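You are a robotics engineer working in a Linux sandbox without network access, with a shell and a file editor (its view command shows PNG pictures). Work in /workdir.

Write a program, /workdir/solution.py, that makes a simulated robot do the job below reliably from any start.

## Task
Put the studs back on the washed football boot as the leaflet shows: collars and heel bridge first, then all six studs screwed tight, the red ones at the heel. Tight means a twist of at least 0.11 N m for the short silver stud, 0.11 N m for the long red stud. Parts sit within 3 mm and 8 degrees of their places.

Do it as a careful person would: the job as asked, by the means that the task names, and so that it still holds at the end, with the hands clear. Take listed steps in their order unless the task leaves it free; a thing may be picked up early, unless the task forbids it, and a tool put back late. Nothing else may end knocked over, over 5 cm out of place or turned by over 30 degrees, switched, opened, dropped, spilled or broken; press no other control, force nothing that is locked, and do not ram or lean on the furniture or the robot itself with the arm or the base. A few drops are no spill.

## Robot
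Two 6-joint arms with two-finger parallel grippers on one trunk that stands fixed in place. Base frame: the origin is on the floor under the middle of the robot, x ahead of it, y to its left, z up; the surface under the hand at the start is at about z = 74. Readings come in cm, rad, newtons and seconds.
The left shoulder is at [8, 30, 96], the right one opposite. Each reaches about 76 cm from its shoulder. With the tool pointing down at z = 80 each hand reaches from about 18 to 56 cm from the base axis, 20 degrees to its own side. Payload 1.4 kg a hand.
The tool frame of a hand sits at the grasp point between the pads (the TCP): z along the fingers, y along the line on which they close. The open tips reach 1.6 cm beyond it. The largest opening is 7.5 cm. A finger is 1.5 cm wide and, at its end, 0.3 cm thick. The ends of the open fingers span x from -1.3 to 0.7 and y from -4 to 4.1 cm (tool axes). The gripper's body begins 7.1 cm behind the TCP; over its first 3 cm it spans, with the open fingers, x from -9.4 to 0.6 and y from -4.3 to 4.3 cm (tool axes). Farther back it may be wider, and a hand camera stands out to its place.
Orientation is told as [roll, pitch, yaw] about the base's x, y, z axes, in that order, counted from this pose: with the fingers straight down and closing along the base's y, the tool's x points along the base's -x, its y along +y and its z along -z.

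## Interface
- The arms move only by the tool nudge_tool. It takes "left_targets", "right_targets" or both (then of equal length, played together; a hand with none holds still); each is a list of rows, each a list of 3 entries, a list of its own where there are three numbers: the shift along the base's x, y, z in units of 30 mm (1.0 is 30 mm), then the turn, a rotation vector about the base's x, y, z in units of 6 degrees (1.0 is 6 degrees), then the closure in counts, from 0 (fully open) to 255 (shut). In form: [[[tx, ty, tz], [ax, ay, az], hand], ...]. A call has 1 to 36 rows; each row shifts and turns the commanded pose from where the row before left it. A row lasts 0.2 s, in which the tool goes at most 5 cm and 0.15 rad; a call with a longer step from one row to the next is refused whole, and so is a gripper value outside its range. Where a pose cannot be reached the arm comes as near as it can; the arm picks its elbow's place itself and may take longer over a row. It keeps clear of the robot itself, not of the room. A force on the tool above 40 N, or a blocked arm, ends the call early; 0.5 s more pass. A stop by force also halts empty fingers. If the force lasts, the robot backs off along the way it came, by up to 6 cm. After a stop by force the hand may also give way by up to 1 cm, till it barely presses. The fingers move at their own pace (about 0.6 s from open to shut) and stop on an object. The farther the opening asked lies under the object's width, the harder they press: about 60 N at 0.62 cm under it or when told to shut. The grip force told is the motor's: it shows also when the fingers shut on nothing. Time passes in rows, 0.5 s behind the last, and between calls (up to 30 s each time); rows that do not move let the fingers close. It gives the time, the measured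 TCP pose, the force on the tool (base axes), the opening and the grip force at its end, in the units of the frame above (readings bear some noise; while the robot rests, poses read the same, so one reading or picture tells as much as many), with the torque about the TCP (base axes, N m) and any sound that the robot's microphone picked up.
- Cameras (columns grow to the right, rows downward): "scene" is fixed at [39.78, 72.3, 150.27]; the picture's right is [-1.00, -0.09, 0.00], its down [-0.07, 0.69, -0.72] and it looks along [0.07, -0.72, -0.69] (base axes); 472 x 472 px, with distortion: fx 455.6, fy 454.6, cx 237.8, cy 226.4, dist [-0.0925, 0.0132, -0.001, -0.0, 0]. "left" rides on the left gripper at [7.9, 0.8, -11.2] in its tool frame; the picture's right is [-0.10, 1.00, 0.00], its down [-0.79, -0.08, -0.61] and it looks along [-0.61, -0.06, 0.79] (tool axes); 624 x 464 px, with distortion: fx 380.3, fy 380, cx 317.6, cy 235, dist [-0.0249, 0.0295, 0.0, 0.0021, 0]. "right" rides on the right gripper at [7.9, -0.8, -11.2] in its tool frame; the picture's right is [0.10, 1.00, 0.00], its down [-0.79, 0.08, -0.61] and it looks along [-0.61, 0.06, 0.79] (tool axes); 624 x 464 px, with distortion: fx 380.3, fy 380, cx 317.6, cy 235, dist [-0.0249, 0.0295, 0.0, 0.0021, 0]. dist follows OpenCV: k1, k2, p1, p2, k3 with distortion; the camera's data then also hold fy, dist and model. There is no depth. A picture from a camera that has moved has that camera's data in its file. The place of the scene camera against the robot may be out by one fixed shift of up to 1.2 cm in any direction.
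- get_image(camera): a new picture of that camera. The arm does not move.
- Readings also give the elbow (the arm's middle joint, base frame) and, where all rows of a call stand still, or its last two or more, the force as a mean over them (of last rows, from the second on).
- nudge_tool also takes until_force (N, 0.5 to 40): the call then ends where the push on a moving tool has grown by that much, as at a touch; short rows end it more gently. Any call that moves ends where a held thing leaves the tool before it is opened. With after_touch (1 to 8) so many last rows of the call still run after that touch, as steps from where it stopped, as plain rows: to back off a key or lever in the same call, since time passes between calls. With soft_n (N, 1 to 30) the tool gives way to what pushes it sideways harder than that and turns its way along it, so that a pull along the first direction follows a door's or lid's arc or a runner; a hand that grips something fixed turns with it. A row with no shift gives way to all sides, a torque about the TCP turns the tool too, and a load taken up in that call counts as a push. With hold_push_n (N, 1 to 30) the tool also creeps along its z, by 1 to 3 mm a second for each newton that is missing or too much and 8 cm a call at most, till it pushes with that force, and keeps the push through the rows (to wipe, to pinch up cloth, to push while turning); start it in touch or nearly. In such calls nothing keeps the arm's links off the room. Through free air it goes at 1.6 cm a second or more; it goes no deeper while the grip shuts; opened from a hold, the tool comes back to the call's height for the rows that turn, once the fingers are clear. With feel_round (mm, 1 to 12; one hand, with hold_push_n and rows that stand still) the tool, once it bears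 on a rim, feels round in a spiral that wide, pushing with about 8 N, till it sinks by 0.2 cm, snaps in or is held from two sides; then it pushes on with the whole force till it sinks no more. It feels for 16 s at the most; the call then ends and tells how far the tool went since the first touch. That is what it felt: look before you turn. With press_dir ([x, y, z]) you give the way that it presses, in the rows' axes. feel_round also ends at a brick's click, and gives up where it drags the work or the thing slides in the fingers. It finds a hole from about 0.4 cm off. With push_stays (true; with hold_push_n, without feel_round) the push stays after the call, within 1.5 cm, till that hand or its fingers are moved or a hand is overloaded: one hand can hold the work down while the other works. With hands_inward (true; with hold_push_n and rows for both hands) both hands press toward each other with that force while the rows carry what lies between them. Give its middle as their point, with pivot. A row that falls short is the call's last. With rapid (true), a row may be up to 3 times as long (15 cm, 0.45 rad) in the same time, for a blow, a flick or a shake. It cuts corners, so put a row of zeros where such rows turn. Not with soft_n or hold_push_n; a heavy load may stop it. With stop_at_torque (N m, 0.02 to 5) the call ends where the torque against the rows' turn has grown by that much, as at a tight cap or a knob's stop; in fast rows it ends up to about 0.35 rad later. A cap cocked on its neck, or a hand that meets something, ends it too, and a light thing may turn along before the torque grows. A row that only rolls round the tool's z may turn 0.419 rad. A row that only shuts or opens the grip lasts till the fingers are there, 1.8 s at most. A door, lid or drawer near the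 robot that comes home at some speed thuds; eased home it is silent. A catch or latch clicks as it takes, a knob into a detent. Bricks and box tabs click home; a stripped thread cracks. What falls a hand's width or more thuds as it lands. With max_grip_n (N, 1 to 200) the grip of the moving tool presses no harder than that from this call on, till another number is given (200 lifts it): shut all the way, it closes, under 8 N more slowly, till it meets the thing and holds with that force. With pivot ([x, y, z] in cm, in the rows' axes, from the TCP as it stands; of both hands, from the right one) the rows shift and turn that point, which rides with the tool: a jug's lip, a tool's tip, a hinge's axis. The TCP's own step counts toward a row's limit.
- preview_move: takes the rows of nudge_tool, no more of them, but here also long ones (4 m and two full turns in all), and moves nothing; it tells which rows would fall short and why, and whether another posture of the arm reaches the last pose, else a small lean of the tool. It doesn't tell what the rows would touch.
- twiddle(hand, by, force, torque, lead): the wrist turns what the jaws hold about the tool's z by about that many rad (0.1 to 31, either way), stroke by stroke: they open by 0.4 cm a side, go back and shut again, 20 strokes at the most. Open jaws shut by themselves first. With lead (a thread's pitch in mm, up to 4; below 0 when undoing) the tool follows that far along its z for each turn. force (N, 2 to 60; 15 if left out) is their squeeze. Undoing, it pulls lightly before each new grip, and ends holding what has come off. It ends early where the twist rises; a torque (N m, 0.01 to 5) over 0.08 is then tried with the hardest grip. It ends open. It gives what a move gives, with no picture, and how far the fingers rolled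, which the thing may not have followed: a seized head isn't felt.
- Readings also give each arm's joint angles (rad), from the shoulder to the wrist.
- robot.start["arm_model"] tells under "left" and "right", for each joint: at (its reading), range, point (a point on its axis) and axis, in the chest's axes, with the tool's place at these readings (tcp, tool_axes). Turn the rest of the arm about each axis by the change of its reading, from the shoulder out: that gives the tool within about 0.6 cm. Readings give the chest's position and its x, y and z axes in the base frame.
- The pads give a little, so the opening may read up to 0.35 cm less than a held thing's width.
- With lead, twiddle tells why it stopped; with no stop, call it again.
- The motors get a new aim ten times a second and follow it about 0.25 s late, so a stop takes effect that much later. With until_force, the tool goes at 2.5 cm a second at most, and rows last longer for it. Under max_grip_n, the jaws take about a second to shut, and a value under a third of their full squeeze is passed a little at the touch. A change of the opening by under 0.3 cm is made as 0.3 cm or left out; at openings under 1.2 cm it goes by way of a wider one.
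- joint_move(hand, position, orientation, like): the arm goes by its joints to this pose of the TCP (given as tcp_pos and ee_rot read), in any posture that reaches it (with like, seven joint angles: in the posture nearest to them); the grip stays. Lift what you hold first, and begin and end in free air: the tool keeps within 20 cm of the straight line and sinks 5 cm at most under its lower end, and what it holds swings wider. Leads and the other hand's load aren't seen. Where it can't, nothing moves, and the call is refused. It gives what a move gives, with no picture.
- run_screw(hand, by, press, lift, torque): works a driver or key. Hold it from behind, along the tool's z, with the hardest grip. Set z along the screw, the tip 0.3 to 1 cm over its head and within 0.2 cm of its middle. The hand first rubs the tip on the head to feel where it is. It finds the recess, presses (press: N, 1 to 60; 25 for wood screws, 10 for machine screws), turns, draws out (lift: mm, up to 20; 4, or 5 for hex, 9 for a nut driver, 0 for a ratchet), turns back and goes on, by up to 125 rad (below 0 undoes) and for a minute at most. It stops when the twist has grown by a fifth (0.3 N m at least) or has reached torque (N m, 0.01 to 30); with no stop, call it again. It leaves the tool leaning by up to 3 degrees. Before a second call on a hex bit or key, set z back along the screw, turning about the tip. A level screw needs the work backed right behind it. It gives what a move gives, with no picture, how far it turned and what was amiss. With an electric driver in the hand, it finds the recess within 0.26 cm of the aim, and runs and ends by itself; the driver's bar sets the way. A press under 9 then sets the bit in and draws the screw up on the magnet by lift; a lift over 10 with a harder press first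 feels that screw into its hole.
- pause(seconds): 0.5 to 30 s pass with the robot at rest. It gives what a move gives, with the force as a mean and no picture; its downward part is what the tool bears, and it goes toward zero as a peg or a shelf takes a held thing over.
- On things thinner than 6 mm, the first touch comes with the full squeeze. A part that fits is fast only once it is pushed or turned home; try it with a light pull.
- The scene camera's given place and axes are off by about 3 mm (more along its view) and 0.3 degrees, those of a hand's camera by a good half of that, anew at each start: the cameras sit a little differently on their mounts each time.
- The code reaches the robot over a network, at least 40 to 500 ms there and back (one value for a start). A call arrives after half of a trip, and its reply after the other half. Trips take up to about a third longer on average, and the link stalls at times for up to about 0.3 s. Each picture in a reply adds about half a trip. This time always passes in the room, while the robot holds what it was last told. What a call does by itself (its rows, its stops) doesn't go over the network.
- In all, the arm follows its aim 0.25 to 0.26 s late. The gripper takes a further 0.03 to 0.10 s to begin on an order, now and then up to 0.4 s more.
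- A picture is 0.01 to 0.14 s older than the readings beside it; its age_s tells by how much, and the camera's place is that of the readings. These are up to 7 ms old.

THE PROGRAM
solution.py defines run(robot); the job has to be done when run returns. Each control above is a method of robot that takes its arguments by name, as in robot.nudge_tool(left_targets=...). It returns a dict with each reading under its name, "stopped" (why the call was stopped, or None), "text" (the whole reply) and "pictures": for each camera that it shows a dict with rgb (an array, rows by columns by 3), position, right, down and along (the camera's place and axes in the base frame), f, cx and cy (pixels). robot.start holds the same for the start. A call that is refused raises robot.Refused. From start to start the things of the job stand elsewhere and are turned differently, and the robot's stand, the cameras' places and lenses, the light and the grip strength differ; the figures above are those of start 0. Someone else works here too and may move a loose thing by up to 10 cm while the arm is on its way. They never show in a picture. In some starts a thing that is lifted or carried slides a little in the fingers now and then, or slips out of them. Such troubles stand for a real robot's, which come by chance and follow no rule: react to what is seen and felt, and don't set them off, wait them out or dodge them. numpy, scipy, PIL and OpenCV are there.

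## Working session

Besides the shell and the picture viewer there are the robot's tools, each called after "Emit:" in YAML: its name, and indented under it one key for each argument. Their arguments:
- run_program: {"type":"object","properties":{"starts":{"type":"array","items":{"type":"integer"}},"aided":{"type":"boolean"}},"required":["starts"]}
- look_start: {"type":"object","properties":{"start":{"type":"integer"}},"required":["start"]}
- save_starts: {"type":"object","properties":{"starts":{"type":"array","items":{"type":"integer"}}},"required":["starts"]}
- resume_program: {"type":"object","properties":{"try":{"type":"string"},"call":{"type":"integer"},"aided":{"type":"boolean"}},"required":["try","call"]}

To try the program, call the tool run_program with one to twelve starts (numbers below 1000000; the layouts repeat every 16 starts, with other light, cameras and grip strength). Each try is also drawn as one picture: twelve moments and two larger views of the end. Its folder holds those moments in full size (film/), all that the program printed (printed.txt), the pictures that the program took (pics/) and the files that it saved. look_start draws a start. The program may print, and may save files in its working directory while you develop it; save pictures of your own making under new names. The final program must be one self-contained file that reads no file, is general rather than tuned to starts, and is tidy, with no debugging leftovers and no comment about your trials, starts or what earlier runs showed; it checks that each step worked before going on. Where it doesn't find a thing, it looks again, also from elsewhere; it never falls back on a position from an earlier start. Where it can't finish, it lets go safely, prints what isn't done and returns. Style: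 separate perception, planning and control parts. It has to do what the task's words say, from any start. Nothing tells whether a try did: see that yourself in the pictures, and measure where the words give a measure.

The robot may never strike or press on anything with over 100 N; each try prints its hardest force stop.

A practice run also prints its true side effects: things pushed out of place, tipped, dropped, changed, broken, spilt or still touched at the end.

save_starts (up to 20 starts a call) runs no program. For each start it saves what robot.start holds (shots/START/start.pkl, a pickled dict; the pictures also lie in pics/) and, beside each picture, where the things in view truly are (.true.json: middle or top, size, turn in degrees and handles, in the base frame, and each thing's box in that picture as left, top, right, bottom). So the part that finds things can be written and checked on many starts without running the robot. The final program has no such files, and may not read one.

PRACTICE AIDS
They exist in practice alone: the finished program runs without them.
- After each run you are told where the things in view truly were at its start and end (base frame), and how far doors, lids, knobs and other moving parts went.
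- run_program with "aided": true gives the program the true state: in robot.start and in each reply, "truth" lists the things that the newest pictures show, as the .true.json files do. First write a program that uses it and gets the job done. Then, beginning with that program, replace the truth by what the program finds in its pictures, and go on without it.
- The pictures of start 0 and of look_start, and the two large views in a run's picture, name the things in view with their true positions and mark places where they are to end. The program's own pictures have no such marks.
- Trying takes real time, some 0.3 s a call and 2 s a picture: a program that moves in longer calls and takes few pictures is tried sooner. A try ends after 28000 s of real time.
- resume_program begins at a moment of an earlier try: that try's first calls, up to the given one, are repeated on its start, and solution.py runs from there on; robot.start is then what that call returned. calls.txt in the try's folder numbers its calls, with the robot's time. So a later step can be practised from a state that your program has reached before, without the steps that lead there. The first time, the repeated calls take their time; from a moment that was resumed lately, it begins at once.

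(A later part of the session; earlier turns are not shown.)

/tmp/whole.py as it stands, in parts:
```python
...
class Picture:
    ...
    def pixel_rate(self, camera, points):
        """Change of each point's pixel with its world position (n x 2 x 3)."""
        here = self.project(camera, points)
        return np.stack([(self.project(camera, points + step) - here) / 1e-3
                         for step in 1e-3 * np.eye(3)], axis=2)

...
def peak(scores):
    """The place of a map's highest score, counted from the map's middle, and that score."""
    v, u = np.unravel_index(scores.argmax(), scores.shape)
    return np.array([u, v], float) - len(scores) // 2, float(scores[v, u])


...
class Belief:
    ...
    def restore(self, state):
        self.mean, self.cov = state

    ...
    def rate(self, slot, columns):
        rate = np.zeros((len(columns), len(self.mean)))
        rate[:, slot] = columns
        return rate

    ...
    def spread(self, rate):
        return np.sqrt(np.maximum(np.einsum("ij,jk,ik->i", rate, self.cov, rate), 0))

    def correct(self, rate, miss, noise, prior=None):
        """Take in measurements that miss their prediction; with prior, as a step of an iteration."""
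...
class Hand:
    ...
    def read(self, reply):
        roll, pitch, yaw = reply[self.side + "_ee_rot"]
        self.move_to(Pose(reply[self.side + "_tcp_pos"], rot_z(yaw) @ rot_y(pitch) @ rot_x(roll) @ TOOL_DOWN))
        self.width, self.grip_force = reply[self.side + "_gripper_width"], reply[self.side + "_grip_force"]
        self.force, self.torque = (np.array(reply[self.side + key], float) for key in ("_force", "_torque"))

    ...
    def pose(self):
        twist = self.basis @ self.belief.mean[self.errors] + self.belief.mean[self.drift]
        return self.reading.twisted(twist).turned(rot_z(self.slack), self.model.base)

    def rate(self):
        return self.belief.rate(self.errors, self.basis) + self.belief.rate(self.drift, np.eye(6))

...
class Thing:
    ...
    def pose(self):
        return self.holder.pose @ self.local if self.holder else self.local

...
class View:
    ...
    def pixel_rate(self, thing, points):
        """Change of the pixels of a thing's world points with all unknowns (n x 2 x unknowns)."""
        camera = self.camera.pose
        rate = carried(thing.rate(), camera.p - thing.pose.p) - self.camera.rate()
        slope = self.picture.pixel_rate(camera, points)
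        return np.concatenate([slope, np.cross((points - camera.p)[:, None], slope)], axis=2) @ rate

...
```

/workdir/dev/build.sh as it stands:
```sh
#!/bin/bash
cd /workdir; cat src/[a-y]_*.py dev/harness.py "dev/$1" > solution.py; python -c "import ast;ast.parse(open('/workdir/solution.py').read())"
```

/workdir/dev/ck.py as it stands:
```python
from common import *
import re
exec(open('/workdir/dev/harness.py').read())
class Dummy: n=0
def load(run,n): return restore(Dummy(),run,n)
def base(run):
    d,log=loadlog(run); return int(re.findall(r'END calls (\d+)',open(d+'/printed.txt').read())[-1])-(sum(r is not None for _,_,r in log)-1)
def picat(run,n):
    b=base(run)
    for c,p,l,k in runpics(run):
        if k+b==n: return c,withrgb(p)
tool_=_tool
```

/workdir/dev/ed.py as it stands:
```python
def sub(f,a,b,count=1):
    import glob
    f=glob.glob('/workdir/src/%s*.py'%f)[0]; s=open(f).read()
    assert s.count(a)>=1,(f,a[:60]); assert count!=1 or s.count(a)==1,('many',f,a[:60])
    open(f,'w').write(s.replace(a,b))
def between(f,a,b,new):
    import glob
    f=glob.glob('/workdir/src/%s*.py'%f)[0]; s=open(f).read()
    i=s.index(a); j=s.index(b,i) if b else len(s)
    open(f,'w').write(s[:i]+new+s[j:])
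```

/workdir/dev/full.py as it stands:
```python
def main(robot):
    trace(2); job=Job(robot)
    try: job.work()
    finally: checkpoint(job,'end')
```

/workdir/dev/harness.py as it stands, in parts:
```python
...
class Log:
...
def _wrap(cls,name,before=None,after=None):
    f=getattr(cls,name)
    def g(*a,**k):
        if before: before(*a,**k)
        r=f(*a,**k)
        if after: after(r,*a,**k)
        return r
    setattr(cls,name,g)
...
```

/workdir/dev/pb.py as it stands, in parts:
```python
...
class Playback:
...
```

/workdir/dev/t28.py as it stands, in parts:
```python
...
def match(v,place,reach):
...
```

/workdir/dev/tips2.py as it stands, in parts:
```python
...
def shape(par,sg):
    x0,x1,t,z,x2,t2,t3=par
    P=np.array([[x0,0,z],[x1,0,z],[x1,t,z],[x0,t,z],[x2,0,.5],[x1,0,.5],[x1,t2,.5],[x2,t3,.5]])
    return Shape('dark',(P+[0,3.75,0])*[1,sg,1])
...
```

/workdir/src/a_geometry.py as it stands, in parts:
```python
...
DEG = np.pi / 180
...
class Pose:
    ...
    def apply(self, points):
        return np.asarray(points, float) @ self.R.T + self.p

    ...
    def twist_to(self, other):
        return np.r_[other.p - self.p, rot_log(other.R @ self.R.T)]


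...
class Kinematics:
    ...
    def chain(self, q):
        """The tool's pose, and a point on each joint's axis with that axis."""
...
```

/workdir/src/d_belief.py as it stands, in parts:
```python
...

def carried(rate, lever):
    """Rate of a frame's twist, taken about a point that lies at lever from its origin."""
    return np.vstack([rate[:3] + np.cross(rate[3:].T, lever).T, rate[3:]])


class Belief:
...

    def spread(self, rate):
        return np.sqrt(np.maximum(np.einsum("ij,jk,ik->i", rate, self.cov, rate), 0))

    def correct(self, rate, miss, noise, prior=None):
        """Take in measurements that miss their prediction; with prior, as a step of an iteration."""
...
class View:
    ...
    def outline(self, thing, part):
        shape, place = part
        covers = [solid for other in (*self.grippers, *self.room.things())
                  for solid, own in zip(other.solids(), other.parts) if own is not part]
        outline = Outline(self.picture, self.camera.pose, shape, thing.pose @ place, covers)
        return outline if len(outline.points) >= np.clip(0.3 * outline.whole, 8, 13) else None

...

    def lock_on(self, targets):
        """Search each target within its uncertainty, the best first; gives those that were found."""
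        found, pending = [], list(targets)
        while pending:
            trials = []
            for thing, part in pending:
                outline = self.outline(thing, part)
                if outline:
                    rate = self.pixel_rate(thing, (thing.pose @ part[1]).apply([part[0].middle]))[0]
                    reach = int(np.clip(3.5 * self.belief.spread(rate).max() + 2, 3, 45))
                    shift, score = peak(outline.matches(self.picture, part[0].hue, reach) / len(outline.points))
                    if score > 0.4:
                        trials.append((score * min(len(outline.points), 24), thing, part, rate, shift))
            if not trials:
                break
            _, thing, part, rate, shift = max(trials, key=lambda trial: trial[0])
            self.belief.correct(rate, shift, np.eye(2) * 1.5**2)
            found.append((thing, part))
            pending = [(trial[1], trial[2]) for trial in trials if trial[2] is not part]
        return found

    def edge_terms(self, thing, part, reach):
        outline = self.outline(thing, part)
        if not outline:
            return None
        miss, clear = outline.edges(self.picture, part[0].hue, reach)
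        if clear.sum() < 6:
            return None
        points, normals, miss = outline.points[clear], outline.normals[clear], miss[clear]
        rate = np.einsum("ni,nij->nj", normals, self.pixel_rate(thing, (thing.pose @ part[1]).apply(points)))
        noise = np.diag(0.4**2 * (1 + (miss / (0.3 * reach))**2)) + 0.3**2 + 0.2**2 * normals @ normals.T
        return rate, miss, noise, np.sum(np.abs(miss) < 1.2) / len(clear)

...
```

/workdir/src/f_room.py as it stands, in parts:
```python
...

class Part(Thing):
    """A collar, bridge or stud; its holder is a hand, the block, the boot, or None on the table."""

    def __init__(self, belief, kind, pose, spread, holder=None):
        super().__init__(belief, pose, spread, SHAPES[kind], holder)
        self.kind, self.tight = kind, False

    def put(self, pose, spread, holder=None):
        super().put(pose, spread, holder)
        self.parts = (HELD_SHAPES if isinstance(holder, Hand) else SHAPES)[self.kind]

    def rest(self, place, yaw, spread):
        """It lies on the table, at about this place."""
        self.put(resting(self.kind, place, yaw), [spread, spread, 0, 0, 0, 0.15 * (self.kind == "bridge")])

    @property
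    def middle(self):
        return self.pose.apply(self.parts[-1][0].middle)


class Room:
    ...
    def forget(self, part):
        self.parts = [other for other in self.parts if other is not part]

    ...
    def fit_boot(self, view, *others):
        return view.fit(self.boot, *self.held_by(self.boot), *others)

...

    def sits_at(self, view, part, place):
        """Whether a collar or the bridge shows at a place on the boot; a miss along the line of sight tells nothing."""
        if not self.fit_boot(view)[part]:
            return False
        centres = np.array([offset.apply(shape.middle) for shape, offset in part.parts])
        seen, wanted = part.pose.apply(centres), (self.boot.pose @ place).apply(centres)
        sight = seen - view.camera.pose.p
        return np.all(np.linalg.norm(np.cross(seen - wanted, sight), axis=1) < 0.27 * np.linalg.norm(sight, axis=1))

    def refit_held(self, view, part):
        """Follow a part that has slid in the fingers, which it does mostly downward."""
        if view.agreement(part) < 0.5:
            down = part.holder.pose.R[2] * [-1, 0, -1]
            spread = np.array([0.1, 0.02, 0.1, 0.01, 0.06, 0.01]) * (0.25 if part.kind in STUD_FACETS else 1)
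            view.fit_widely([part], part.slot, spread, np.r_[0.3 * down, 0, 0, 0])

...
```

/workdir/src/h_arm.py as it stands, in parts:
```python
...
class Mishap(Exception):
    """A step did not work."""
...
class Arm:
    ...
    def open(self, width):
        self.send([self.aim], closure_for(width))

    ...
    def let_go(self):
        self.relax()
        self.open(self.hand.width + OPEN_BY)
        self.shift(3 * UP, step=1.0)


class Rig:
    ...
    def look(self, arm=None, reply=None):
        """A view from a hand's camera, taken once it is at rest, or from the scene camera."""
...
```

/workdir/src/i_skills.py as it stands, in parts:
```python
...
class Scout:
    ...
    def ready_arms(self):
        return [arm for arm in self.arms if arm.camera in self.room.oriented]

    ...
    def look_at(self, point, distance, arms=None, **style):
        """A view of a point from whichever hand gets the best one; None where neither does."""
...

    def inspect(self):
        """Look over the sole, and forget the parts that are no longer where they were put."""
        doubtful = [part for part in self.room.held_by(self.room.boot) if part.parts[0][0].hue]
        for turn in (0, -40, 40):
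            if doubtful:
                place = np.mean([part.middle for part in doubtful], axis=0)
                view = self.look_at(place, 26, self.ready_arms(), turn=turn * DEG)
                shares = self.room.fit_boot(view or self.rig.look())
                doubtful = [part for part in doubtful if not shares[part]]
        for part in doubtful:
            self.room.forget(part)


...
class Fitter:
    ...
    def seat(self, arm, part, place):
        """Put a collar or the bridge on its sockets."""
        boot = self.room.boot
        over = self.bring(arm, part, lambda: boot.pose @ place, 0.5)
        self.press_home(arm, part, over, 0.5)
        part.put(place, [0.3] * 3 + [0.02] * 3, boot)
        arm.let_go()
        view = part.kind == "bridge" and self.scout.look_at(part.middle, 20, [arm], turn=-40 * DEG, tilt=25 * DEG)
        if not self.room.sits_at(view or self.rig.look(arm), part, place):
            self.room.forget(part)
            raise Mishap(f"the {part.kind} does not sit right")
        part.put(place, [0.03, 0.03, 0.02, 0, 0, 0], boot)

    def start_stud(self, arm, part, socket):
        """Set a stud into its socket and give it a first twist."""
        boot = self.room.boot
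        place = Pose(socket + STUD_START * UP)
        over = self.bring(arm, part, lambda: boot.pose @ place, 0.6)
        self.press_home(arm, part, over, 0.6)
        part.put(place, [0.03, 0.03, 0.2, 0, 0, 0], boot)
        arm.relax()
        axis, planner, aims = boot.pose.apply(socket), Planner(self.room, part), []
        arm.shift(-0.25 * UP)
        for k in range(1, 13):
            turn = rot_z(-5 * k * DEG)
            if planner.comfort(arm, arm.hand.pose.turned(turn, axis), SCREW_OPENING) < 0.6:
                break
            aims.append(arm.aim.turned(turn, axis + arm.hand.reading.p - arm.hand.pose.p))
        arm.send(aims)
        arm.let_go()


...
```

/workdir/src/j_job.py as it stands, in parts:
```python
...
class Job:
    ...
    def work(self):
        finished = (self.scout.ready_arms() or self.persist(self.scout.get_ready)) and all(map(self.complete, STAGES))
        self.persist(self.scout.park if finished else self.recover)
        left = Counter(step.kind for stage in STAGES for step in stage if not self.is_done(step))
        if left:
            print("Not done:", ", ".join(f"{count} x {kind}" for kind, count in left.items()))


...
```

```bash
cd /workdir/runs; sed -n 70,100p 029_start105/trace.txt | cut -c1-150; for s in 96 97 99 100 102 103; do echo == $s; grep -B7 -m1 "sit right" 029_start$s/trace.txt | cut -c1-150; done; cat ../dev/mm.py ../dev/steps.py
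```

```text
68  fit br0.92 br0.87 | co1.00
68  agree 0.86
72  fit br1.00 br0.85 br0.89 | co1.00
72  agree 0.72
80 lowered [ 0.08 -0.05  0.17] l p [57.01  4.24 91.55] lag [ 0.16 -0.06  0.89] F [ 3.6 -0.8  4. ] w 2.03
81  fit br0.91 br0.85 | co1.00
81  agree 0.66
83 lowered [-0.   -0.05 -0.05] l p [56.93  4.29 91.32] lag [ 0.15 -0.11  0.86] F [ 7.5 -3.5  2.6] w 2.03
84  fit br0.91 br0.85 | co1.00
84  agree 0.83
88  fit br1.00 br0.88 | co1.00
88 MISHAP the collar does not sit right  
89  route l 1 [ 17.47  46.38 100.  ] y55 t4
92  fit br1.00 br1.00 br1.00 br1.00 | co1.00
92  fit wo1.00
92 study [54.34 16.97 89.46] leaf 0.98 [ 44.69 -16.46  74.  ] [('sil', 40, -15), ('sil', 41, -20), ('sil', 44, -14), ('sil', 45, -19), ('red', 49, -13
92 CHECKPOINT Step(kind='collar', socket=array([  2.9, -12.8,   0. ])) t=138
92 choose 0.99 left collar [49.29 43.8  74.  ] grip [49.74 43.77 75.89] y-184 t33 to [57.26  4.17 89.46]
92  route l 1 [44.64 41.42 87.3 ] y18 t10
94  fit co1.00
94  refit True collar [48.98 44.29 74.  ] h-155
94 choose 0.99 left collar [48.98 44.29 74.  ] grip [49.39 44.48 75.89] y-155 t33 to [57.25  4.18 89.47]
94  route l 1 [48.55 44.17 79.39] y15 t33
96  fit co0.94
96  refit True collar [48.97 44.23 74.  ] h-155
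99  fit co0.94
99  refit True collar [48.96 44.23 74.  ] h-155
101  shut l p [48.66 44.23 75.94] lag [0.13 0.09 0.24] F [-1.4 -1.4  1.3] w 2.0
102 took 2.0 [ 0.18  0.   -0.05]
102  route l 2 [57.02  4.36 94.94] y-30 t33
105  fit br0.92 | co1.00
== 96
75  fit co1.00
78  fit br0.96 br0.76 br0.38 | co0.86
78  agree 1.00
90 lowered [ 0.1   0.05 -0.05] l p [58.   -5.47 91.06] lag [ 0.24 -0.13  0.94] F [ 1.7 -2.6  3.2] w 2.0
91  fit br0.50 | co0.89
91  agree 1.00
95  fit br0.92 br0.74 | co0.89
95 MISHAP the collar does not sit right  
== 97
126  fit co1.00
128  fit br1.00 br1.00 | co0.97
128  agree 0.93
136 lowered [ 0.13  0.03 -0.06] l p [46.6   3.29 91.19] lag [ 0.32 -0.36  0.85] F [ 1.1 -1.6  3.2] w 1.98
137  fit br1.00 | co1.00
137  agree 0.93
141  fit br1.00 | co1.00
141 MISHAP the collar does not sit right  
== 99
103  agree 0.23
103  fit co0.61
115 lowered [ 0.25  0.06 -0.1 ] r p [ 48.34 -37.03  91.22] lag [ 0.56 -0.12  0.94] F [ 5.3 -0.2  2.7] w 1.98
116  fit br0.86 | co0.97
116  agree 0.19
116  fit co0.67
120  fit br1.00 | co1.00
120 MISHAP the collar does not sit right  
== 100
65  agree 0.83
67  fit br0.79 br0.86 br0.76 | co1.00
67  agree 0.93
78 lowered [ 0.17 -0.05 -0.16] l p [52.68 -0.82 91.37] lag [ 0.16 -0.12  0.76] F [ 2.2 -0.7  3.6] w 2.01
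79  fit br0.76 br0.80 | co1.00
79  agree 0.90
83  fit br0.97 br0.80 | co1.00
83 MISHAP the collar does not sit right  
== 102
69  agree 0.96
71  fit br1.00 br0.83 br0.87 | co1.00
71  agree 0.89
79 lowered [ 0.18 -0.04 -0.14] l p [48.8  32.97 90.98] lag [0.37 0.19 0.92] F [-4.9 -1.8  3.6] w 2.01
80  fit br0.85 br0.78 | co1.00
80  agree 0.89
84  fit br1.00 br0.87 | co1.00
84 MISHAP the collar does not sit right  
== 103
78  fit co0.96
80  fit br0.88 br1.00 br0.95 br0.93 | co1.00
80  agree 0.59
90 lowered [-0.03  0.06 -0.21] r p [ 52.12 -11.19  90.94] lag [0.25 0.1  0.88] F [1.5 1.7 5.4] w 2.0
91  fit br0.97 br0.82 br0.79 | co0.97
91  agree 0.74
95  fit br1.00 br0.95 | co1.00
95 MISHAP the collar does not sit right  
import sys,glob,os,numpy as np,cv2
# usage: mm.py cols scale run:n[,n|a-b] ...   (env CROP)
cols,scale=int(sys.argv[1]),float(sys.argv[2]); ims=[]
for arg in sys.argv[3:]:
    run,ns=arg.split(':'); d=(glob.glob('/workdir/runs/%s'%run.replace('_','_start')) or glob.glob('/workdir/runs/%s*'%run))[0]; files=sorted(glob.glob(d+'/fit_*.jpg'))
    for a in ns.split(','):
        lo,hi=(map(int,a.split('-')) if '-' in a else (int(a),int(a)))
        for f in files:
            if lo<=int(f[-8:-4])<=hi:
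                im=cv2.imread(f)
                if os.environ.get('CROP'): x0,y0,x1,y1=map(int,os.environ['CROP'].split(',')); im=im[y0:y1,x0:x1]
                im=cv2.resize(im,None,fx=scale,fy=scale,interpolation=cv2.INTER_AREA if scale<1 else cv2.INTER_CUBIC); cv2.putText(im,run[4:]+':'+str(int(f[-8:-4])),(4,18),0,.55,(0,255,255),2); ims.append(im)
h=max(i.shape[0] for i in ims);w=max(i.shape[1] for i in ims); M=np.zeros(((len(ims)+cols-1)//cols*h,cols*w,3),np.uint8)
for k,i in enumerate(ims): M[k//cols*h:k//cols*h+i.shape[0],k%cols*w:k%cols*w+i.shape[1]]=i
cv2.imwrite('/workdir/pics/m.png',M)
from common import *
d,log=loadlog(sys.argv[1]); lo,hi=map(int,sys.argv[2].split('-')); aim={s:reading_pose(log[0][2],s) for s in SIDES}; prev=dict(aim)
for n,(name,kw,r) in enumerate(log):
    if name!='nudge_tool':
        if lo<=n<=hi: print(n,name,[(t['name'].split()[-1],t['centre'],t['yaw'],t['tilt']) for t in (r or {}).get('truth') or [] if len(sys.argv)>3 and sys.argv[3] in t['name'] and t['centre'][2]>80])
        continue
    s='left' if 'left_targets' in kw else 'right'; a0=aim[s]
    for row in kw[s+'_targets']: aim[s]=aim[s].twisted(np.r_[np.array(row[0])*3,np.array(row[1])*6*DEG])
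    p=reading_pose(r,s); Z=rot_z(-(bearing(p.R[:,1])-np.pi/2))
    if lo<=n<=hi: print(n,s[0],len(kw[s+'_targets']),'cmd',Z@(aim[s].p-a0.p),'moved',Z@(p.p-prev[s].p),'lag',Z@(p.p-aim[s].p),'rotlag',np.round(Z@aim[s].twist_to(p)[3:]/DEG,1),'F',np.round(Z@np.array(r[s+'_force']),1),'w',r[s+'_gripper_width'],r['stopped'] or '')
    prev[s]=p
    if r['stopped']: aim[s]=p
```

```bash
cd /workdir/dev; cat > /tmp/e.py <<'EOF'
from ed import *
sub('d','if own is not part]','if (other, own) != (thing, part)]')
sub('d','pending = [(trial[1], trial[2]) for trial in trials if trial[2] is not part]','pending = [trial[1:3] for trial in trials if trial[1:3] != (thing, part)]')
EOF
PYTHONPATH=. python /tmp/e.py; python steps.py 029_101 22-36 | cut -c1-200; python mm.py 3 0.8 029_101:22-29; sed -n 50,100p ../runs/029_start101/trace.txt | cut -c1-150
```

```text
22 get_image []
23 r 4 cmd [ 6.28 -0.68  1.81] moved [ 6.54 -0.7   1.72] lag [ 0.16 -0.07 -0.2 ] rotlag [-0.1  0.4 -0. ] F [-0.1  0.8 -0.4] w 7.5 
24 r 3 cmd [ 0.  0. -9.] moved [ 0.15 -0.19 -8.49] lag [ 0.32 -0.26  0.31] rotlag [-0.1 -0.4 -0.2] F [-0.5  0.8  2. ] w 3.81 
25 get_image []
26 r 2 cmd [-1.93  1.07 -1.46] moved [-2.21  1.36 -2.01] lag [ 0.04  0.03 -0.24] rotlag [-0.2  0.3  0. ] F [ 2.8 -0.5 -0.5] w 3.81 
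27 r 1 cmd [ 0.86 -0.71  0.13] moved [ 1.02 -0.7   0.63] lag [0.2  0.04 0.25] rotlag [ 0.1 -0.4  0. ] F [-2.8  1.1  0.6] w 3.81 
28 r 2 cmd [-0.02 -0.14 -1.68] moved [ 0.02 -0.25 -1.65] lag [ 0.24 -0.07  0.29] rotlag [ 0.1 -0.4  0.1] F [-0.9  0.3 -2.4] w 3.81 
29 get_image []
30 r 1 cmd [-0.28  0.71 -0.49] moved [-0.04  0.34 -0.16] lag [ 0.48 -0.44  0.62] rotlag [ 0.1 -0.7 -0.1] F [ 0.  -2.9  4.5] w 3.78 
31 r 1 cmd [-0.12  0.28 -0.39] moved [-0.    0.09  0.03] lag [ 0.6  -0.63  1.04] rotlag [-0.3 -1.  -0.4] F [-0.8 -1.5  7.8] w 3.78 
32 r 1 cmd [-0.06  0.12 -0.31] moved [-0.01  0.05  0.01] lag [ 0.65 -0.71  1.36] rotlag [-0.7 -1.6 -0.5] F [-2.7 -2.8  9.3] w 3.78 
33 r 1 cmd [-0.04  0.08 -0.33] moved [ 0.    0.   -0.02] lag [ 0.69 -0.79  1.67] rotlag [-0.8 -1.7 -0.7] F [-5.3 -1.7  9.8] w 3.78 
34 r 1 cmd [-0.04  0.08 -0.32] moved [ 0.    0.01 -0.04] lag [ 0.73 -0.86  1.95] rotlag [-1.  -1.9 -0.7] F [-9.9 -2.1 13.7] w 3.78 
35 r 1 cmd [ 0.5  -0.61  1.36] moved [0.1  0.12 0.16] lag [ 0.31 -0.14  0.74] rotlag [-0.2 -1.  -0.1] F [-3.   0.1  3.2] w 3.81 
36 r 1 cmd [-0. -0.  3.] moved [-0.44 -0.02  1.87] lag [-0.13 -0.16 -0.39] rotlag [-0.1  0.6  0. ] F [ 1.5 -0.3 -2.8] w 3.81 
39  route r 1 [25.32 -0.5  87.28] y56 t10
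41  fit co1.00
41  refit True collar [28.09  4.2  74.  ] h58
41 choose 0.98 right collar [28.09  4.2  74.  ] grip [27.85  3.82 75.89] y58 t33 to [ 53.19 -12.39  88.78]
41  route r 2 [27.92  3.78 79.39] y68 t33
44  fit co0.56
44  refit True collar [27.87  3.91 74.  ] h58
48  fit co0.69
48  refit True collar [27.81  3.84 74.  ] h58
54  shut r p [27.46  3.66 76.03] lag [0.26 0.68 0.84] F [-0.4 -0.4  5.6] w 1.87
55 took 1.87 [ 0.23 -0.    0.03]
55  route r 3 [ 53.03 -12.56  94.05] y20 t34
59  fit 
59  agree 0.23
59  fit co0.78
61  fit 
61  agree 0.72
69 lowered [-0.16 -0.   -0.54] r p [ 53.23 -12.51  89.93] lag [ 0.12 -0.12  0.24] F [0.9 0.1 0.9] w 1.85
70  fit 
70  agree 0.57
74  fit co1.00
74 MISHAP the collar does not sit right  
75  route r 1 [ 17.47 -46.38 100.  ] y-55 t4
77  fit br1.00 br1.00 br1.00 br1.00 br1.00 br0.67
77  fit wo0.92
77 study [50.72  6.35 88.56] leaf 0.98 [ 44.02 -24.49  74.  ] [('col', 34, 22), ('col', 45, 22), ('red', 48, -27), ('red', 49, -22), ('sil', 44, -27),
77 CHECKPOINT Step(kind='collar', socket=array([  2.5, -18.8,   0. ])) t=112
77 choose 0.99 right collar [34.28 21.74 74.  ] grip [34.09 21.34 75.89] y65 t33 to [ 53.22 -12.45  88.56]
77  route r 2 [30.15 15.57 86.17] y61 t20
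80  fit co1.00
80  refit True collar [33.33 23.01 74.  ] h66
80 choose 0.99 right collar [33.33 23.01 74.  ] grip [33.14 22.6  75.89] y66 t33 to [ 53.15 -12.49  88.6 ]
80  route r 1 [33.14 22.6  79.39] y66 t33
82  fit 
82  fit 
82  refit False collar [33.33 23.01 74.  ] h66
82 MISHAP the collar is not where it was  
83  route r 2 [ 17.47 -46.38 100.  ] y-55 t4
87  fit br1.00 br1.00 br1.00 br1.00 br1.00 br0.67
87  fit wo0.86
87 study [50.64  6.31 88.61] leaf 0.98 [ 43.96 -24.51  74.  ] [('col', 45, 22), ('red', 48, -27), ('red', 49, -22), ('sil', 44, -27), ('sil', 44, -22)
87 CHECKPOINT Step(kind='collar', socket=array([  2.5, -18.8,   0. ])) t=137
87 choose 0.99 right collar [25.66 18.01 74.  ] grip [25.51 17.58 75.89] y71 t33 to [ 53.15 -12.49  88.61]
87  route r 2 [26.63 12.8  87.28] y-252 t10
90  fit 
90  fit co1.00
90  refit True collar [25.48 19.89 74.  ] h71
90 choose 0.98 right collar [25.48 19.89 74.  ] grip [25.33 19.47 75.89] y71 t33 to [ 53.09 -12.74  88.61]
90  route r 2 [25.41 19.45 79.39] y81 t33
93  fit co1.00
93  refit True collar [25.07 18.93 74.  ] h71
```

View /workdir/pics/m.png

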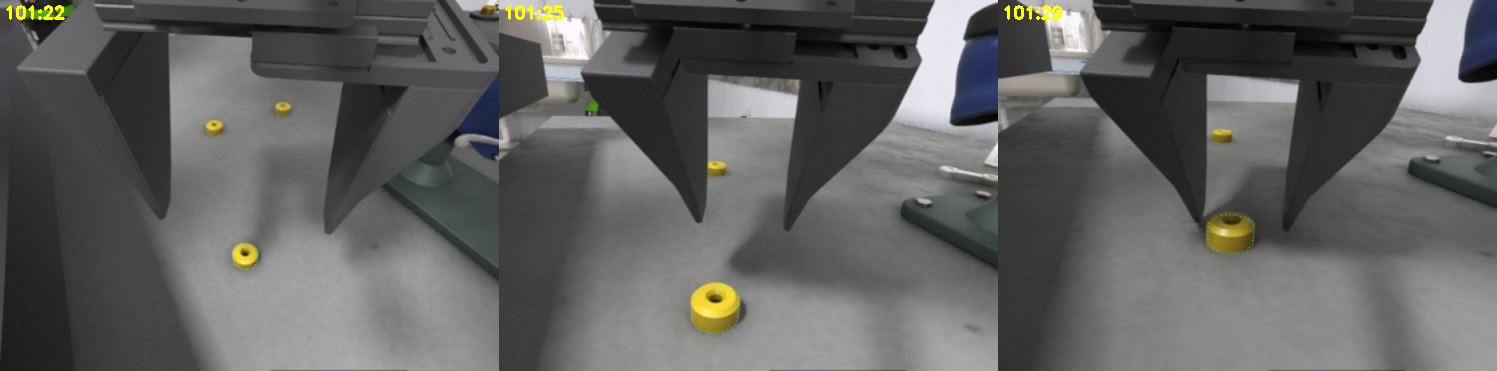

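```bash
cd /workdir/dev; cat pb.py playback.py | head -90; cat common.py | head -40
```

```text
exec(open("/workdir/dev/ck.py").read())
class Playback:
    Refused=RuntimeError
    def __init__(s,run):
        d,s.log=loadlog(run); s.start=dict(s.log[0][2]); s.k=0
        s.start['pictures']={c:withrgb(dict(p,file=d+'/pics/000_%s.png'%c)) for c,p in s.start['pictures'].items()}
        s.pics={n:p for c,p,l,n in runpics(run)}
    def __getattr__(s,name):
        def call(**kw):
            s.k+=1; nm,kw0,r=s.log[s.k]; assert nm==name,(s.k,nm,name)
            return dict(r,pictures={kw['camera']:withrgb(s.pics[s.k])}) if name=='get_image' else r
        return call
def snap(name,obj):
    with open('/tmp/snap/%s.pkl'%name,'wb') as f: _Pick(f).dump(obj)
def unsnap(path):
    with open(path,'rb') as f: u=_Unpick(f); u.robot=None; return u.load()
exec(open("/workdir/dev/ck.py").read())
class Playback:
    Refused=RuntimeError
    def __init__(s,run):
        d,s.log=loadlog(run); s.start=dict(s.log[0][2]); s.k=0
        s.start['pictures']={c:withrgb(dict(p,file=d+'/pics/000_%s.png'%c)) for c,p in s.start['pictures'].items()}
        s.pics={n:p for c,p,l,n in runpics(run)}
    def __getattr__(s,name):
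        def call(**kw):
            s.k+=1; nm,kw0,r=s.log[s.k]; assert nm==name,(s.k,nm,name)
            return dict(r,pictures={kw['camera']:withrgb(s.pics[s.k])}) if name=='get_image' else r
        return call
def snap(name,obj):
    with open('/tmp/snap/%s.pkl'%name,'wb') as f: _Pick(f).dump(obj)
def unsnap(path):
    with open(path,'rb') as f: u=_Unpick(f); u.robot=None; return u.load()
if __name__=='__main__':
    run=sys.argv[1]; R=Log(Playback(run)); stop=int(sys.argv[2]); seen=set()
    def hook(v,*things):
        if R.n>stop: sys.exit()
        b=[t for t in things if getattr(t,'kind','')=='bridge']
        if b and R.n not in seen:
            seen.add(R.n); v.picture.maps={}
            tr=[t for t in R.log[-1][2].get('truth') or [] if 'bridge' in t['name']]
            snap('%s_%04d'%(run,R.n),(v,things,b[0],tr))
    _wrap(View,'fit',before=hook); _wrap(View,'agreement',before=hook)
    Job(R).work()
import sys,pickle,glob,time,json,os
from PIL import Image
import numpy as np
np.set_printoptions(precision=2,suppress=True,linewidth=170)
SRC='\n'.join(open(f).read() for f in sorted(glob.glob(os.environ.get('SRC','/workdir/src')+'/[a-y]_*.py')))
WHOLE='/tmp/whole%s.py'%('_old' if os.environ.get('SRC') else ''); open(WHOLE,'w').write(SRC)
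exec(compile(SRC,WHOLE,'exec'))
def reading_pose(r,side):
    a=r[side+'_ee_rot']; return Pose(r[side+'_tcp_pos'],rot_z(a[2])@rot_y(a[1])@rot_x(a[0])@TOOL_DOWN)
def start(st): return pickle.load(open(f'/workdir/shots/{st}/start.pkl','rb'))
def logpics(run):
    log=pickle.load(open(glob.glob(f'/workdir/runs/{run}*/log.pkl')[0],'rb')); out=[]; last=None;n=-1
    for name,kw,r in log:
        if r is not None: n+=1
        if r and 'left_tcp_pos' in r: last=r
        if name=='get_image': out.append((kw['camera'],r['pictures'][kw['camera']],last,n))
    return out
def grid(ims,cols,out='/workdir/pics/m.png'):
    h=max(i.shape[0] for i in ims);w=max(i.shape[1] for i in ims); rows=(len(ims)+cols-1)//cols
    M=np.zeros((rows*h,cols*w,3),np.uint8)
    for k,i in enumerate(ims): M[k//cols*h:k//cols*h+i.shape[0],k%cols*w:k%cols*w+i.shape[1]]=np.clip(i,0,255)
    Image.fromarray(M).save(out)
def zoom(rgb,c,half,z,marks=(),flip=True,text=None):
    u0=np.round(c).astype(int)-half
    im=cv2.getRectSubPix(np.ascontiguousarray(rgb),(2*half,2*half),tuple(map(float,u0+half-.5)))
    im=cv2.resize(im,None,fx=z,fy=z,interpolation=cv2.INTER_CUBIC)
    for U,col in marks:
        for u in np.reshape(U,(-1,2)):
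            if np.abs(u).max()<5000: cv2.circle(im,tuple(np.round((u-u0+.5)*z-.5).astype(int)),1,col,-1)
    im=np.ascontiguousarray(im[::-1,::-1] if flip else im)
    if text: cv2.putText(im,text,(2,12),cv2.FONT_HERSHEY_SIMPLEX,.45,(0,255,255),1)
    return im
def plot(series,w=300,h=260,title=''):
    im=np.full((h,w,3),255,np.uint8); S=[(np.arange(len(s[0])),s[0]) if len(s)==1 else s for s in series]
    X=np.concatenate([s[0] for s in S]);Y=np.concatenate([s[1] for s in S]); x0,x1,y0,y1=X.min(),X.max()+1e-9,Y.min(),Y.max()+1e-9
    f=lambda x,y:(int(35+(x-x0)/(x1-x0)*(w-45)),int(h-20-(y-y0)/(y1-y0)*(h-40)))
    for v in np.linspace(y0,y1,5): cv2.line(im,f(x0,v),f(x1,v),(220,220,220)); cv2.putText(im,'%.3g'%v,(0,f(x0,v)[1]),0,.33,(0,0,0))
    for v in np.linspace(x0,x1,5): cv2.line(im,f(v,y0),f(v,y1),(220,220,220)); cv2.putText(im,'%.3g'%v,(f(v,y0)[0]-10,h-5),0,.33,(0,0,0))
    for (x,y),c in zip(S,[(220,0,0),(0,150,0),(0,0,255),(200,150,0),(180,0,200),(0,170,200)]*3):
        p=np.array([f(a,b) for a,b in zip(x,y)]); cv2.polylines(im,[p],False,c,1,cv2.LINE_AA)
```

```bash
cd /workdir/dev; cat ck.py; cat > t43.py <<'EOF'
exec(open("/workdir/dev/pb.py").read())
run=sys.argv[1]; R=Log(Playback(run)); stop=int(sys.argv[2]); job=Job(R)
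def err(h): 
    t=h.reading.twist_to(h.pose); return '%s %s'%(t[:3],np.round(t[3:]/DEG,1))
def before(v,*things):
    if R.n>stop: sys.exit()
    h=v.camera.holder
    if h: 
        print(R.n,h.side[0],'q',h.q,'\n   before',err(h),'sd',job.rig.belief.spread(h.rate())*[1,1,1,57,57,57])
def after(r,v,*things):
    h=v.camera.holder
    if h:
        print('   after ',err(h),'drift',job.rig.belief.mean[h.drift]*[1,1,1,57,57,57],'|e|%.1f'%np.linalg.norm(job.rig.belief.mean[h.errors]),[np.round(x,2).tolist() for x in r.values()], 'boot',job.room.boot and job.room.boot.pose.p)
_wrap(View,'fit',before=before,after=after)
job.work()
EOF
python t43.py 029_101 29 | grep -A2 "^[0-9]* r"; python - <<'EOF'
import pickle
log=pickle.load(open('/workdir/runs/029_start101/log.pkl','rb'))
print([(t['name'],t['centre']) for t in log[0][2]['truth']])
print([ (n,l[2]['right_joint angles']) for n,l in enumerate(log[:30]) if l[2] and 'right_joint angles' in l[2] and n in (6,8,10,21,24,28)])
EOF
```

```text
from common import *
import re
exec(open('/workdir/dev/harness.py').read())
class Dummy: n=0
def load(run,n): return restore(Dummy(),run,n)
def base(run):
    d,log=loadlog(run); return int(re.findall(r'END calls (\d+)',open(d+'/printed.txt').read())[-1])-(sum(r is not None for _,_,r in log)-1)
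def picat(run,n):
    b=base(run)
    for c,p,l,k in runpics(run):
        if k+b==n: return c,withrgb(p)
tool_=_tool
0 r q [-0.    0.47  1.63  1.04 -0.   -0.  ] 
   before [0. 0. 0.] [0. 0. 0.] sd [1.39 1.13 1.09 3.25 3.81 3.44]
   after  [0. 0. 0.] [0. 0. 0.] drift [ 0.  0.  0. -0.  0. -0.] |e|0.0 [[0.94, 0.78]] boot None
7 r q [0.53 0.49 1.   1.3  0.   0.01] 
   before [ 0.02 -0.04  0.  ] [ 0.  -0.  -0.1] sd [1.24 1.24 1.43 3.43 3.76 3.44]
   after  [ 0.02 -0.04  0.  ] [-0.   0.  -0.1] drift [ 0.  0.  0.  0. -0. -0.] |e|0.0 [[0.65]] boot [50.97  5.4  89.36]
7 r q [0.53 0.49 1.   1.3  0.   0.01] 
   before [ 0.16 -1.98 -0.81] [-1.7  2.9  0. ] sd [0.6  0.56 0.46 1.04 1.48 0.84]
   after  [ 0.39 -2.1  -0.49] [-1.3  5.4  0.1] drift [ 0.   -0.01  0.    0.01  0.03  0.01] |e|2.6 [[1.0, 1.0, 1.0, 1.0, 1.0]] boot [50.4   5.99 89.35]
9 r q [ 0.85  0.46  1.39  0.82 -0.62  0.88] 
   before [ 0.42 -2.45 -0.65] [-0.8  4.   0.7] sd [0.67 0.67 0.36 1.38 1.41 0.62]
   after  [ 0.42 -2.44 -0.66] [-0.8  4.   0.7] drift [ 0. -0.  0.  0.  0.  0.] |e|2.6 [[0.82, 0.67]] boot [50.4   5.99 89.35]
9 r q [ 0.85  0.46  1.39  0.82 -0.62  0.88] 
   before [ 0.42 -2.44 -0.66] [-0.8  4.   0.7] sd [0.67 0.67 0.36 1.38 1.41 0.62]
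   after  [-2.42 -2.85 -1.37] [-2.7  4.3  0.3] drift [-0.05  0.01  0.03 -0.15  0.06  0.01] |e|7.8 [[1.0, 0.93]] boot [51.15  5.75 89.26]
11 r q [ 0.34  0.3   1.63  0.62  0.51 -0.75] 
   before [ 1.25 -1.49 -0.84] [-1.2  5.6  0.5] sd [0.57 0.56 0.31 0.67 0.83 0.51]
   after  [ 1.25 -1.49 -0.84] [-1.2  5.7  0.5] drift [-0.    0.    0.   -0.01  0.    0.  ] |e|7.8 [[1.0, 1.0]] boot [51.15  5.75 89.26]
11 r q [ 0.34  0.3   1.63  0.62  0.51 -0.75] 
   before [ 1.25 -1.49 -0.84] [-1.2  5.7  0.5] sd [0.57 0.56 0.31 0.67 0.83 0.51]
   after  [ 0.85 -1.74 -1.09] [-0.4  5.6  0.6] drift [ 0.   -0.02 -0.02  0.15 -0.07  0.05] |e|7.9 [[1.0, 0.89, 0.89, 1.0, 0.83, 0.92]] boot [50.98  5.94 89.27]
--
22 r q [ 1.04  0.39  1.78  0.72 -0.02  0.06] 
   before [ 0.32 -2.37 -0.03] [-3.3  3.1 -0. ] sd [0.35 0.37 0.21 0.41 0.39 0.41]
   after  [ 0.31 -2.38 -0.09] [-3.3  3.2 -0. ] drift [ 0.    0.   -0.01 -0.02  0.01  0.  ] |e|7.8 [[1.0]] boot [50.48  6.53 89.24]
25 r q [ 1.03  0.49  2.07 -0.08  0.02 -0.07] 
   before [-0.6  -3.29 -0.78] [-3.1  3.6  0.6] sd [0.32 0.33 0.2  0.42 0.35 0.41]
   after  [-0.6  -3.29 -0.78] [-3.1  3.6  0.6] drift [ 0.  0. -0. -0.  0.  0.] |e|7.8 [[]] boot [50.48  6.53 89.24]
25 r q [ 1.03  0.49  2.07 -0.08  0.02 -0.07] 
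   before [-0.6  -3.29 -0.78] [-3.1  3.6  0.6] sd [0.48 0.49 0.41 1.43 1.41 1.43]
   after  [ 0.48 -2.45 -1.17] [-3.   3.4  0.8] drift [ 0.99  0.74 -0.27 -0.06 -0.15  0.18] |e|7.8 [[0.69]] boot [50.55  6.58 89.06]
29 r q [ 1.03  0.55  2.14 -0.2   0.02 -0.07] 
   before [-0.21 -3.11 -0.76] [-2.9  3.4  0.7] sd [0.31 0.33 0.15 0.52 0.41 0.59]
   after  [ 0.18 -3.09 -1.  ] [-2.7  3.8  0.7] drift [ 0.33  0.19 -0.09 -0.12  0.16 -0.15] |e|8.0 [[0.5]] boot [50.72  6.43 88.76]
[('yellow stud collar', [28.2, 4.3, 74.5]), ('yellow stud collar', [33.8, 23.0, 74.5]), ('yellow stud collar', [61.6, 7.5, 74.5]), ('yellow stud collar', [44.3, 23.0, 74.5]), ('white heel bridge', [61.6, 15.1, 74.5]), ('short silver stud', [38.9, -21.3, 76.0]), ('short silver stud', [51.6, -31.6, 74.7]), ('short silver stud', [43.4, -21.5, 76.0]), ('short silver stud', [43.2, -26.1, 76.0]), ('long red stud', [47.9, -21.7, 76.3]), ('long red stud', [47.7, -26.3, 76.3]), ('stud block', [43.3, -23.8, 75.0])]
[(6, [0.532, 0.485, 0.0, 1.002, 1.302, 1.573, 0.014]), (8, [0.852, 0.464, 0.0, 1.389, 0.817, 2.189, 0.881]), (10, [0.347, 0.295, 0.0, 1.634, 0.625, 1.07, -0.747]), (21, [1.042, 0.391, 0.0, 1.778, 0.724, 1.597, 0.061]), (24, [1.03, 0.489, 0.0, 2.075, -0.082, 1.557, -0.072]), (28, [1.037, 0.545, 0.0, 2.143, -0.201, 1.557, -0.063])]
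```

```bash
cd /workdir/dev; cat > /tmp/e.py <<'EOF'
from ed import *
between('d','    def lock_on','    def edge_terms','''    def candidates(self, targets):
        """The likeliest match of each target that shows within its uncertainty, the best first."""
        matches = []
        for thing, part in targets:
            outline = self.outline(thing, part)
            if outline:
                rate = self.pixel_rate(thing, (thing.pose @ part[1]).apply([part[0].middle]))[0]
                doubt = rate @ self.belief.cov @ rate.T + MATCH_NOISE
                reach = int(min(3.5 * np.sqrt(doubt.max()), 45))
                shifts = np.mgrid[-reach:reach + 1, -reach:reach + 1][::-1]
                oddness = np.einsum("ivu,ij,jvu->vu", shifts, np.linalg.inv(doubt), shifts)
                shift, score = peak(outline.matches(self.picture, part[0].hue, reach) / len(outline.points) - 0.012 * oddness)
                if score > 0.37:
                    matches.append(Match(score * min(len(outline.points), 24), (thing, part), rate, shift))
        return sorted(matches, key=lambda match: -match.weight)

    def lock_on(self, targets):
        """Match one target after another, from the first match that explains most; gives those that were found."""
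        prior, firsts = self.belief.state, self.candidates(targets)
        best = ([], prior)
        for k in range(min(len(firsts), 4)):
            self.belief.restore(prior)
            found, pending = [], firsts[k:] + firsts[:k]
            while pending:
                found.append(pending[0])
                self.belief.correct(pending[0].rate, pending[0].shift, MATCH_NOISE)
                pending = self.candidates([match.target for match in pending[1:]])
            best = max(best, (found, self.belief.state), key=lambda chain: sum(match.weight for match in chain[0]))
            if len(found) == len(firsts):
                break
        self.belief.restore(best[1])
        return [match.target for match in best[0]]

''')
sub('d','''def carried(rate''','''Match = namedtuple("Match", "weight target rate shift")
MATCH_NOISE = np.eye(2) * 1.5**2


def carried(rate''')
sub('d','''    def spread(self, rate):
        return np.sqrt(np.maximum(np.einsum("ij,jk,ik->i", rate, self.cov, rate), 0))

''','')
EOF
PYTHONPATH=. python /tmp/e.py; grep -n "\.spread(" ../src/*.py; sed -i "s/job.rig.belief.spread(h.rate())/np.sqrt(np.diag(h.rate()@job.rig.belief.cov@h.rate().T))/" t43.py; python t43.py 029_101 25 | grep -A2 "^[0-9]* r" | grep -v before | cut -c1-200; python mm.py 3 0.8 029_101:7-11
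```

```text
0 r q [-0.    0.47  1.63  1.04 -0.   -0.  ] 
   after  [0. 0. 0.] [0. 0. 0.] drift [0. 0. 0. 0. 0. 0.] |e|0.0 [[0.94, 0.78]] boot None
7 r q [0.53 0.49 1.   1.3  0.   0.01] 
   after  [ 0.02 -0.04  0.  ] [ 0.  -0.  -0.1] drift [ 0.  0.  0. -0.  0. -0.] |e|0.0 [[0.65]] boot [50.97  5.4  89.36]
7 r q [0.53 0.49 1.   1.3  0.   0.01] 
   after  [ 0.39 -2.1  -0.49] [-1.3  5.4  0.1] drift [ 0.   -0.01  0.    0.01  0.03  0.01] |e|2.6 [[1.0, 1.0, 1.0, 1.0, 1.0]] boot [50.4   5.99 89.35]
9 r q [ 0.85  0.46  1.39  0.82 -0.62  0.88] 
   after  [ 0.42 -2.44 -0.66] [-0.7  4.   0.7] drift [ 0. -0.  0.  0.  0.  0.] |e|2.6 [[0.82, 0.67]] boot [50.4   5.99 89.35]
9 r q [ 0.85  0.46  1.39  0.82 -0.62  0.88] 
   after  [ 0.2  -2.7  -1.31] [-3.2  4.5  0.6] drift [ 0.02 -0.01 -0.04 -0.   -0.02  0.08] |e|3.2 [[1.0, 1.0, 1.0, 1.0, 1.0, 0.93]] boot [49.54  5.83 89.31]
11 r q [ 0.34  0.3   1.63  0.62  0.51 -0.75] 
   after  [-0.7  -2.23 -1.19] [-1.4  4.7  0.9] drift [ 0.   -0.   -0.   -0.   -0.    0.01] |e|3.2 [[1.0, 1.0]] boot [49.54  5.83 89.31]
11 r q [ 0.34  0.3   1.63  0.62  0.51 -0.75] 
   after  [-0.84 -1.58 -1.06] [-0.3  5.5  0.8] drift [-0.01  0.02  0.01  0.11  0.08 -0.04] |e|3.2 [[1.0, 0.89, 1.0, 0.89, 0.83, 0.92]] boot [49.25  6.1  89.31]Traceback (most recent call last):
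  File "/workdir/dev/t43.py", line 15, in <module>
    job.work()
    ~~~~~~~~^^
  File "/tmp/whole.py", line 1928, in work
    finished = (self.scout.ready_arms() or self.persist(self.scout.get_ready)) and all(map(self.complete, STAGES))
                                                                                   ~~~^^^^^^^^^^^^^^^^^^^^^^^^^^^^
  File "/tmp/whole.py", line 1920, in complete
    if not all(self.is_done(step) or self.persist(self.do, step) for step in stage):
           ~~~^^^^^^^^^^^^^^^^^^^^^^^^^^^^^^^^^^^^^^^^^^^^^^^^^^^^^^^^^^^^^^^^^^^^^
  File "/tmp/whole.py", line 1920, in <genexpr>
    if not all(self.is_done(step) or self.persist(self.do, step) for step in stage):
                                     ~~~~~~~~~~~~^^^^^^^^^^^^^^^
  File "/tmp/whole.py", line 1911, in persist
    action(*details)
    ~~~~~~^^^^^^^^^^
  File "/tmp/whole.py", line 1893, in do
    self.fitter.seat(*self.fetch(kind, Pose(socket)), Pose(socket))
                      ~~~~~~~~~~^^^^^^^^^^^^^^^^^^^^
  File "/tmp/whole.py", line 1881, in fetch
    transfer = self.scout.sight(transfer.part, transfer.arm) and self.choose([transfer.part], place)
               ~~~~~~~~~~~~~~~~^^^^^^^^^^^^^^^^^^^^^^^^^^^^^
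  File "/tmp/whole.py", line 1597, in sight
    view = self.look_at(place, 27, [arm])
  File "/tmp/whole.py", line 1547, in look_at
    self.travel(arm, pose, 7.5)
    ~~~~~~~~~~~^^^^^^^^^^^^^^^^
  File "/tmp/whole.py", line 1533, in travel
    arm.swing(q, closure_for(width) if width and q is route[-1] else None)
    ~~~~~~~~~^^^^^^^^^^^^^^^^^^^^^^^^^^^^^^^^^^^^^^^^^^^^^^^^^^^^^^^^^^^^^
  File "/tmp/whole.py", line 1409, in swing
    self.send(joint_path(self.model, self.model.solve(self.aim), q), closure)
    ~~~~~~~~~^^^^^^^^^^^^^^^^^^^^^^^^^^^^^^^^^^^^^^^^^^^^^^^^^^^^^^^^^^^^^^^^
  File "/tmp/whole.py", line 1392, in send
    stop = self.play(aims[:36])
  File "/tmp/whole.py", line 1376, in play
    reply = self.rig.robot.nudge_tool(**{self.side + "_targets": rows}, **options)
  File "<string>", line 14, in call
  File "<string>", line 10, in call
AssertionError: (22, 'get_image', 'nudge_tool')
```

```bash
cd /workdir/dev; cat > /tmp/e.py <<'EOF'
from ed import *
between('i','''        part.put(place, [0.3] * 3 + [0.02] * 3, boot)
        arm.let_go()''','    def start_stud','''        part.put(place, SEATED, boot)
        arm.let_go()
        at_once = part.kind == "collar" and self.room.sits_at(self.rig.look(arm), part, place)
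        if not (at_once or self.scout.confirm(part, place)):
            self.room.forget(part)
            raise Mishap(f"the {part.kind} does not sit right")

''')
sub('i','''    def inspect(self):''','''    def confirm(self, part, place):
        """Look from several sides whether a collar or the bridge sits at a place on the boot."""
        views = (self.look_at(part.middle, 20, self.ready_arms(), turn=turn * DEG, tilt=25 * DEG) for turn in (-40, 0, 40))
        return any(view and self.room.sits_at(view, part, place) for view in views)

    def inspect(self):''')
between('f','    def sits_at','    def refit_held','''    def sits_at(self, view, part, place):
        """Whether a collar or the bridge shows at a place on the boot; a miss along the line of sight tells nothing."""
        part.put(place, [0.3] * 3 + [0.02] * 3, self.boot)
        shows = bool(self.fit_boot(view)[part])
        centres = np.array([offset.apply(shape.middle) for shape, offset in part.parts])
        seen, wanted = part.pose.apply(centres), (self.boot.pose @ place).apply(centres)
        sight = seen - view.camera.pose.p
        part.put(place, SEATED, self.boot)
        return shows and np.all(np.linalg.norm(np.cross(seen - wanted, sight), axis=1) < 0.27 * np.linalg.norm(sight, axis=1))

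''')
sub('f','''class Part(Thing):''','''SEATED = [0.03, 0.03, 0.02, 0, 0, 0]        # how well a part's place is known once it is home


class Part(Thing):''')
EOF
PYTHONPATH=. python /tmp/e.py; cd ..; dev/build.sh full.py
```

```text
(no output)
```

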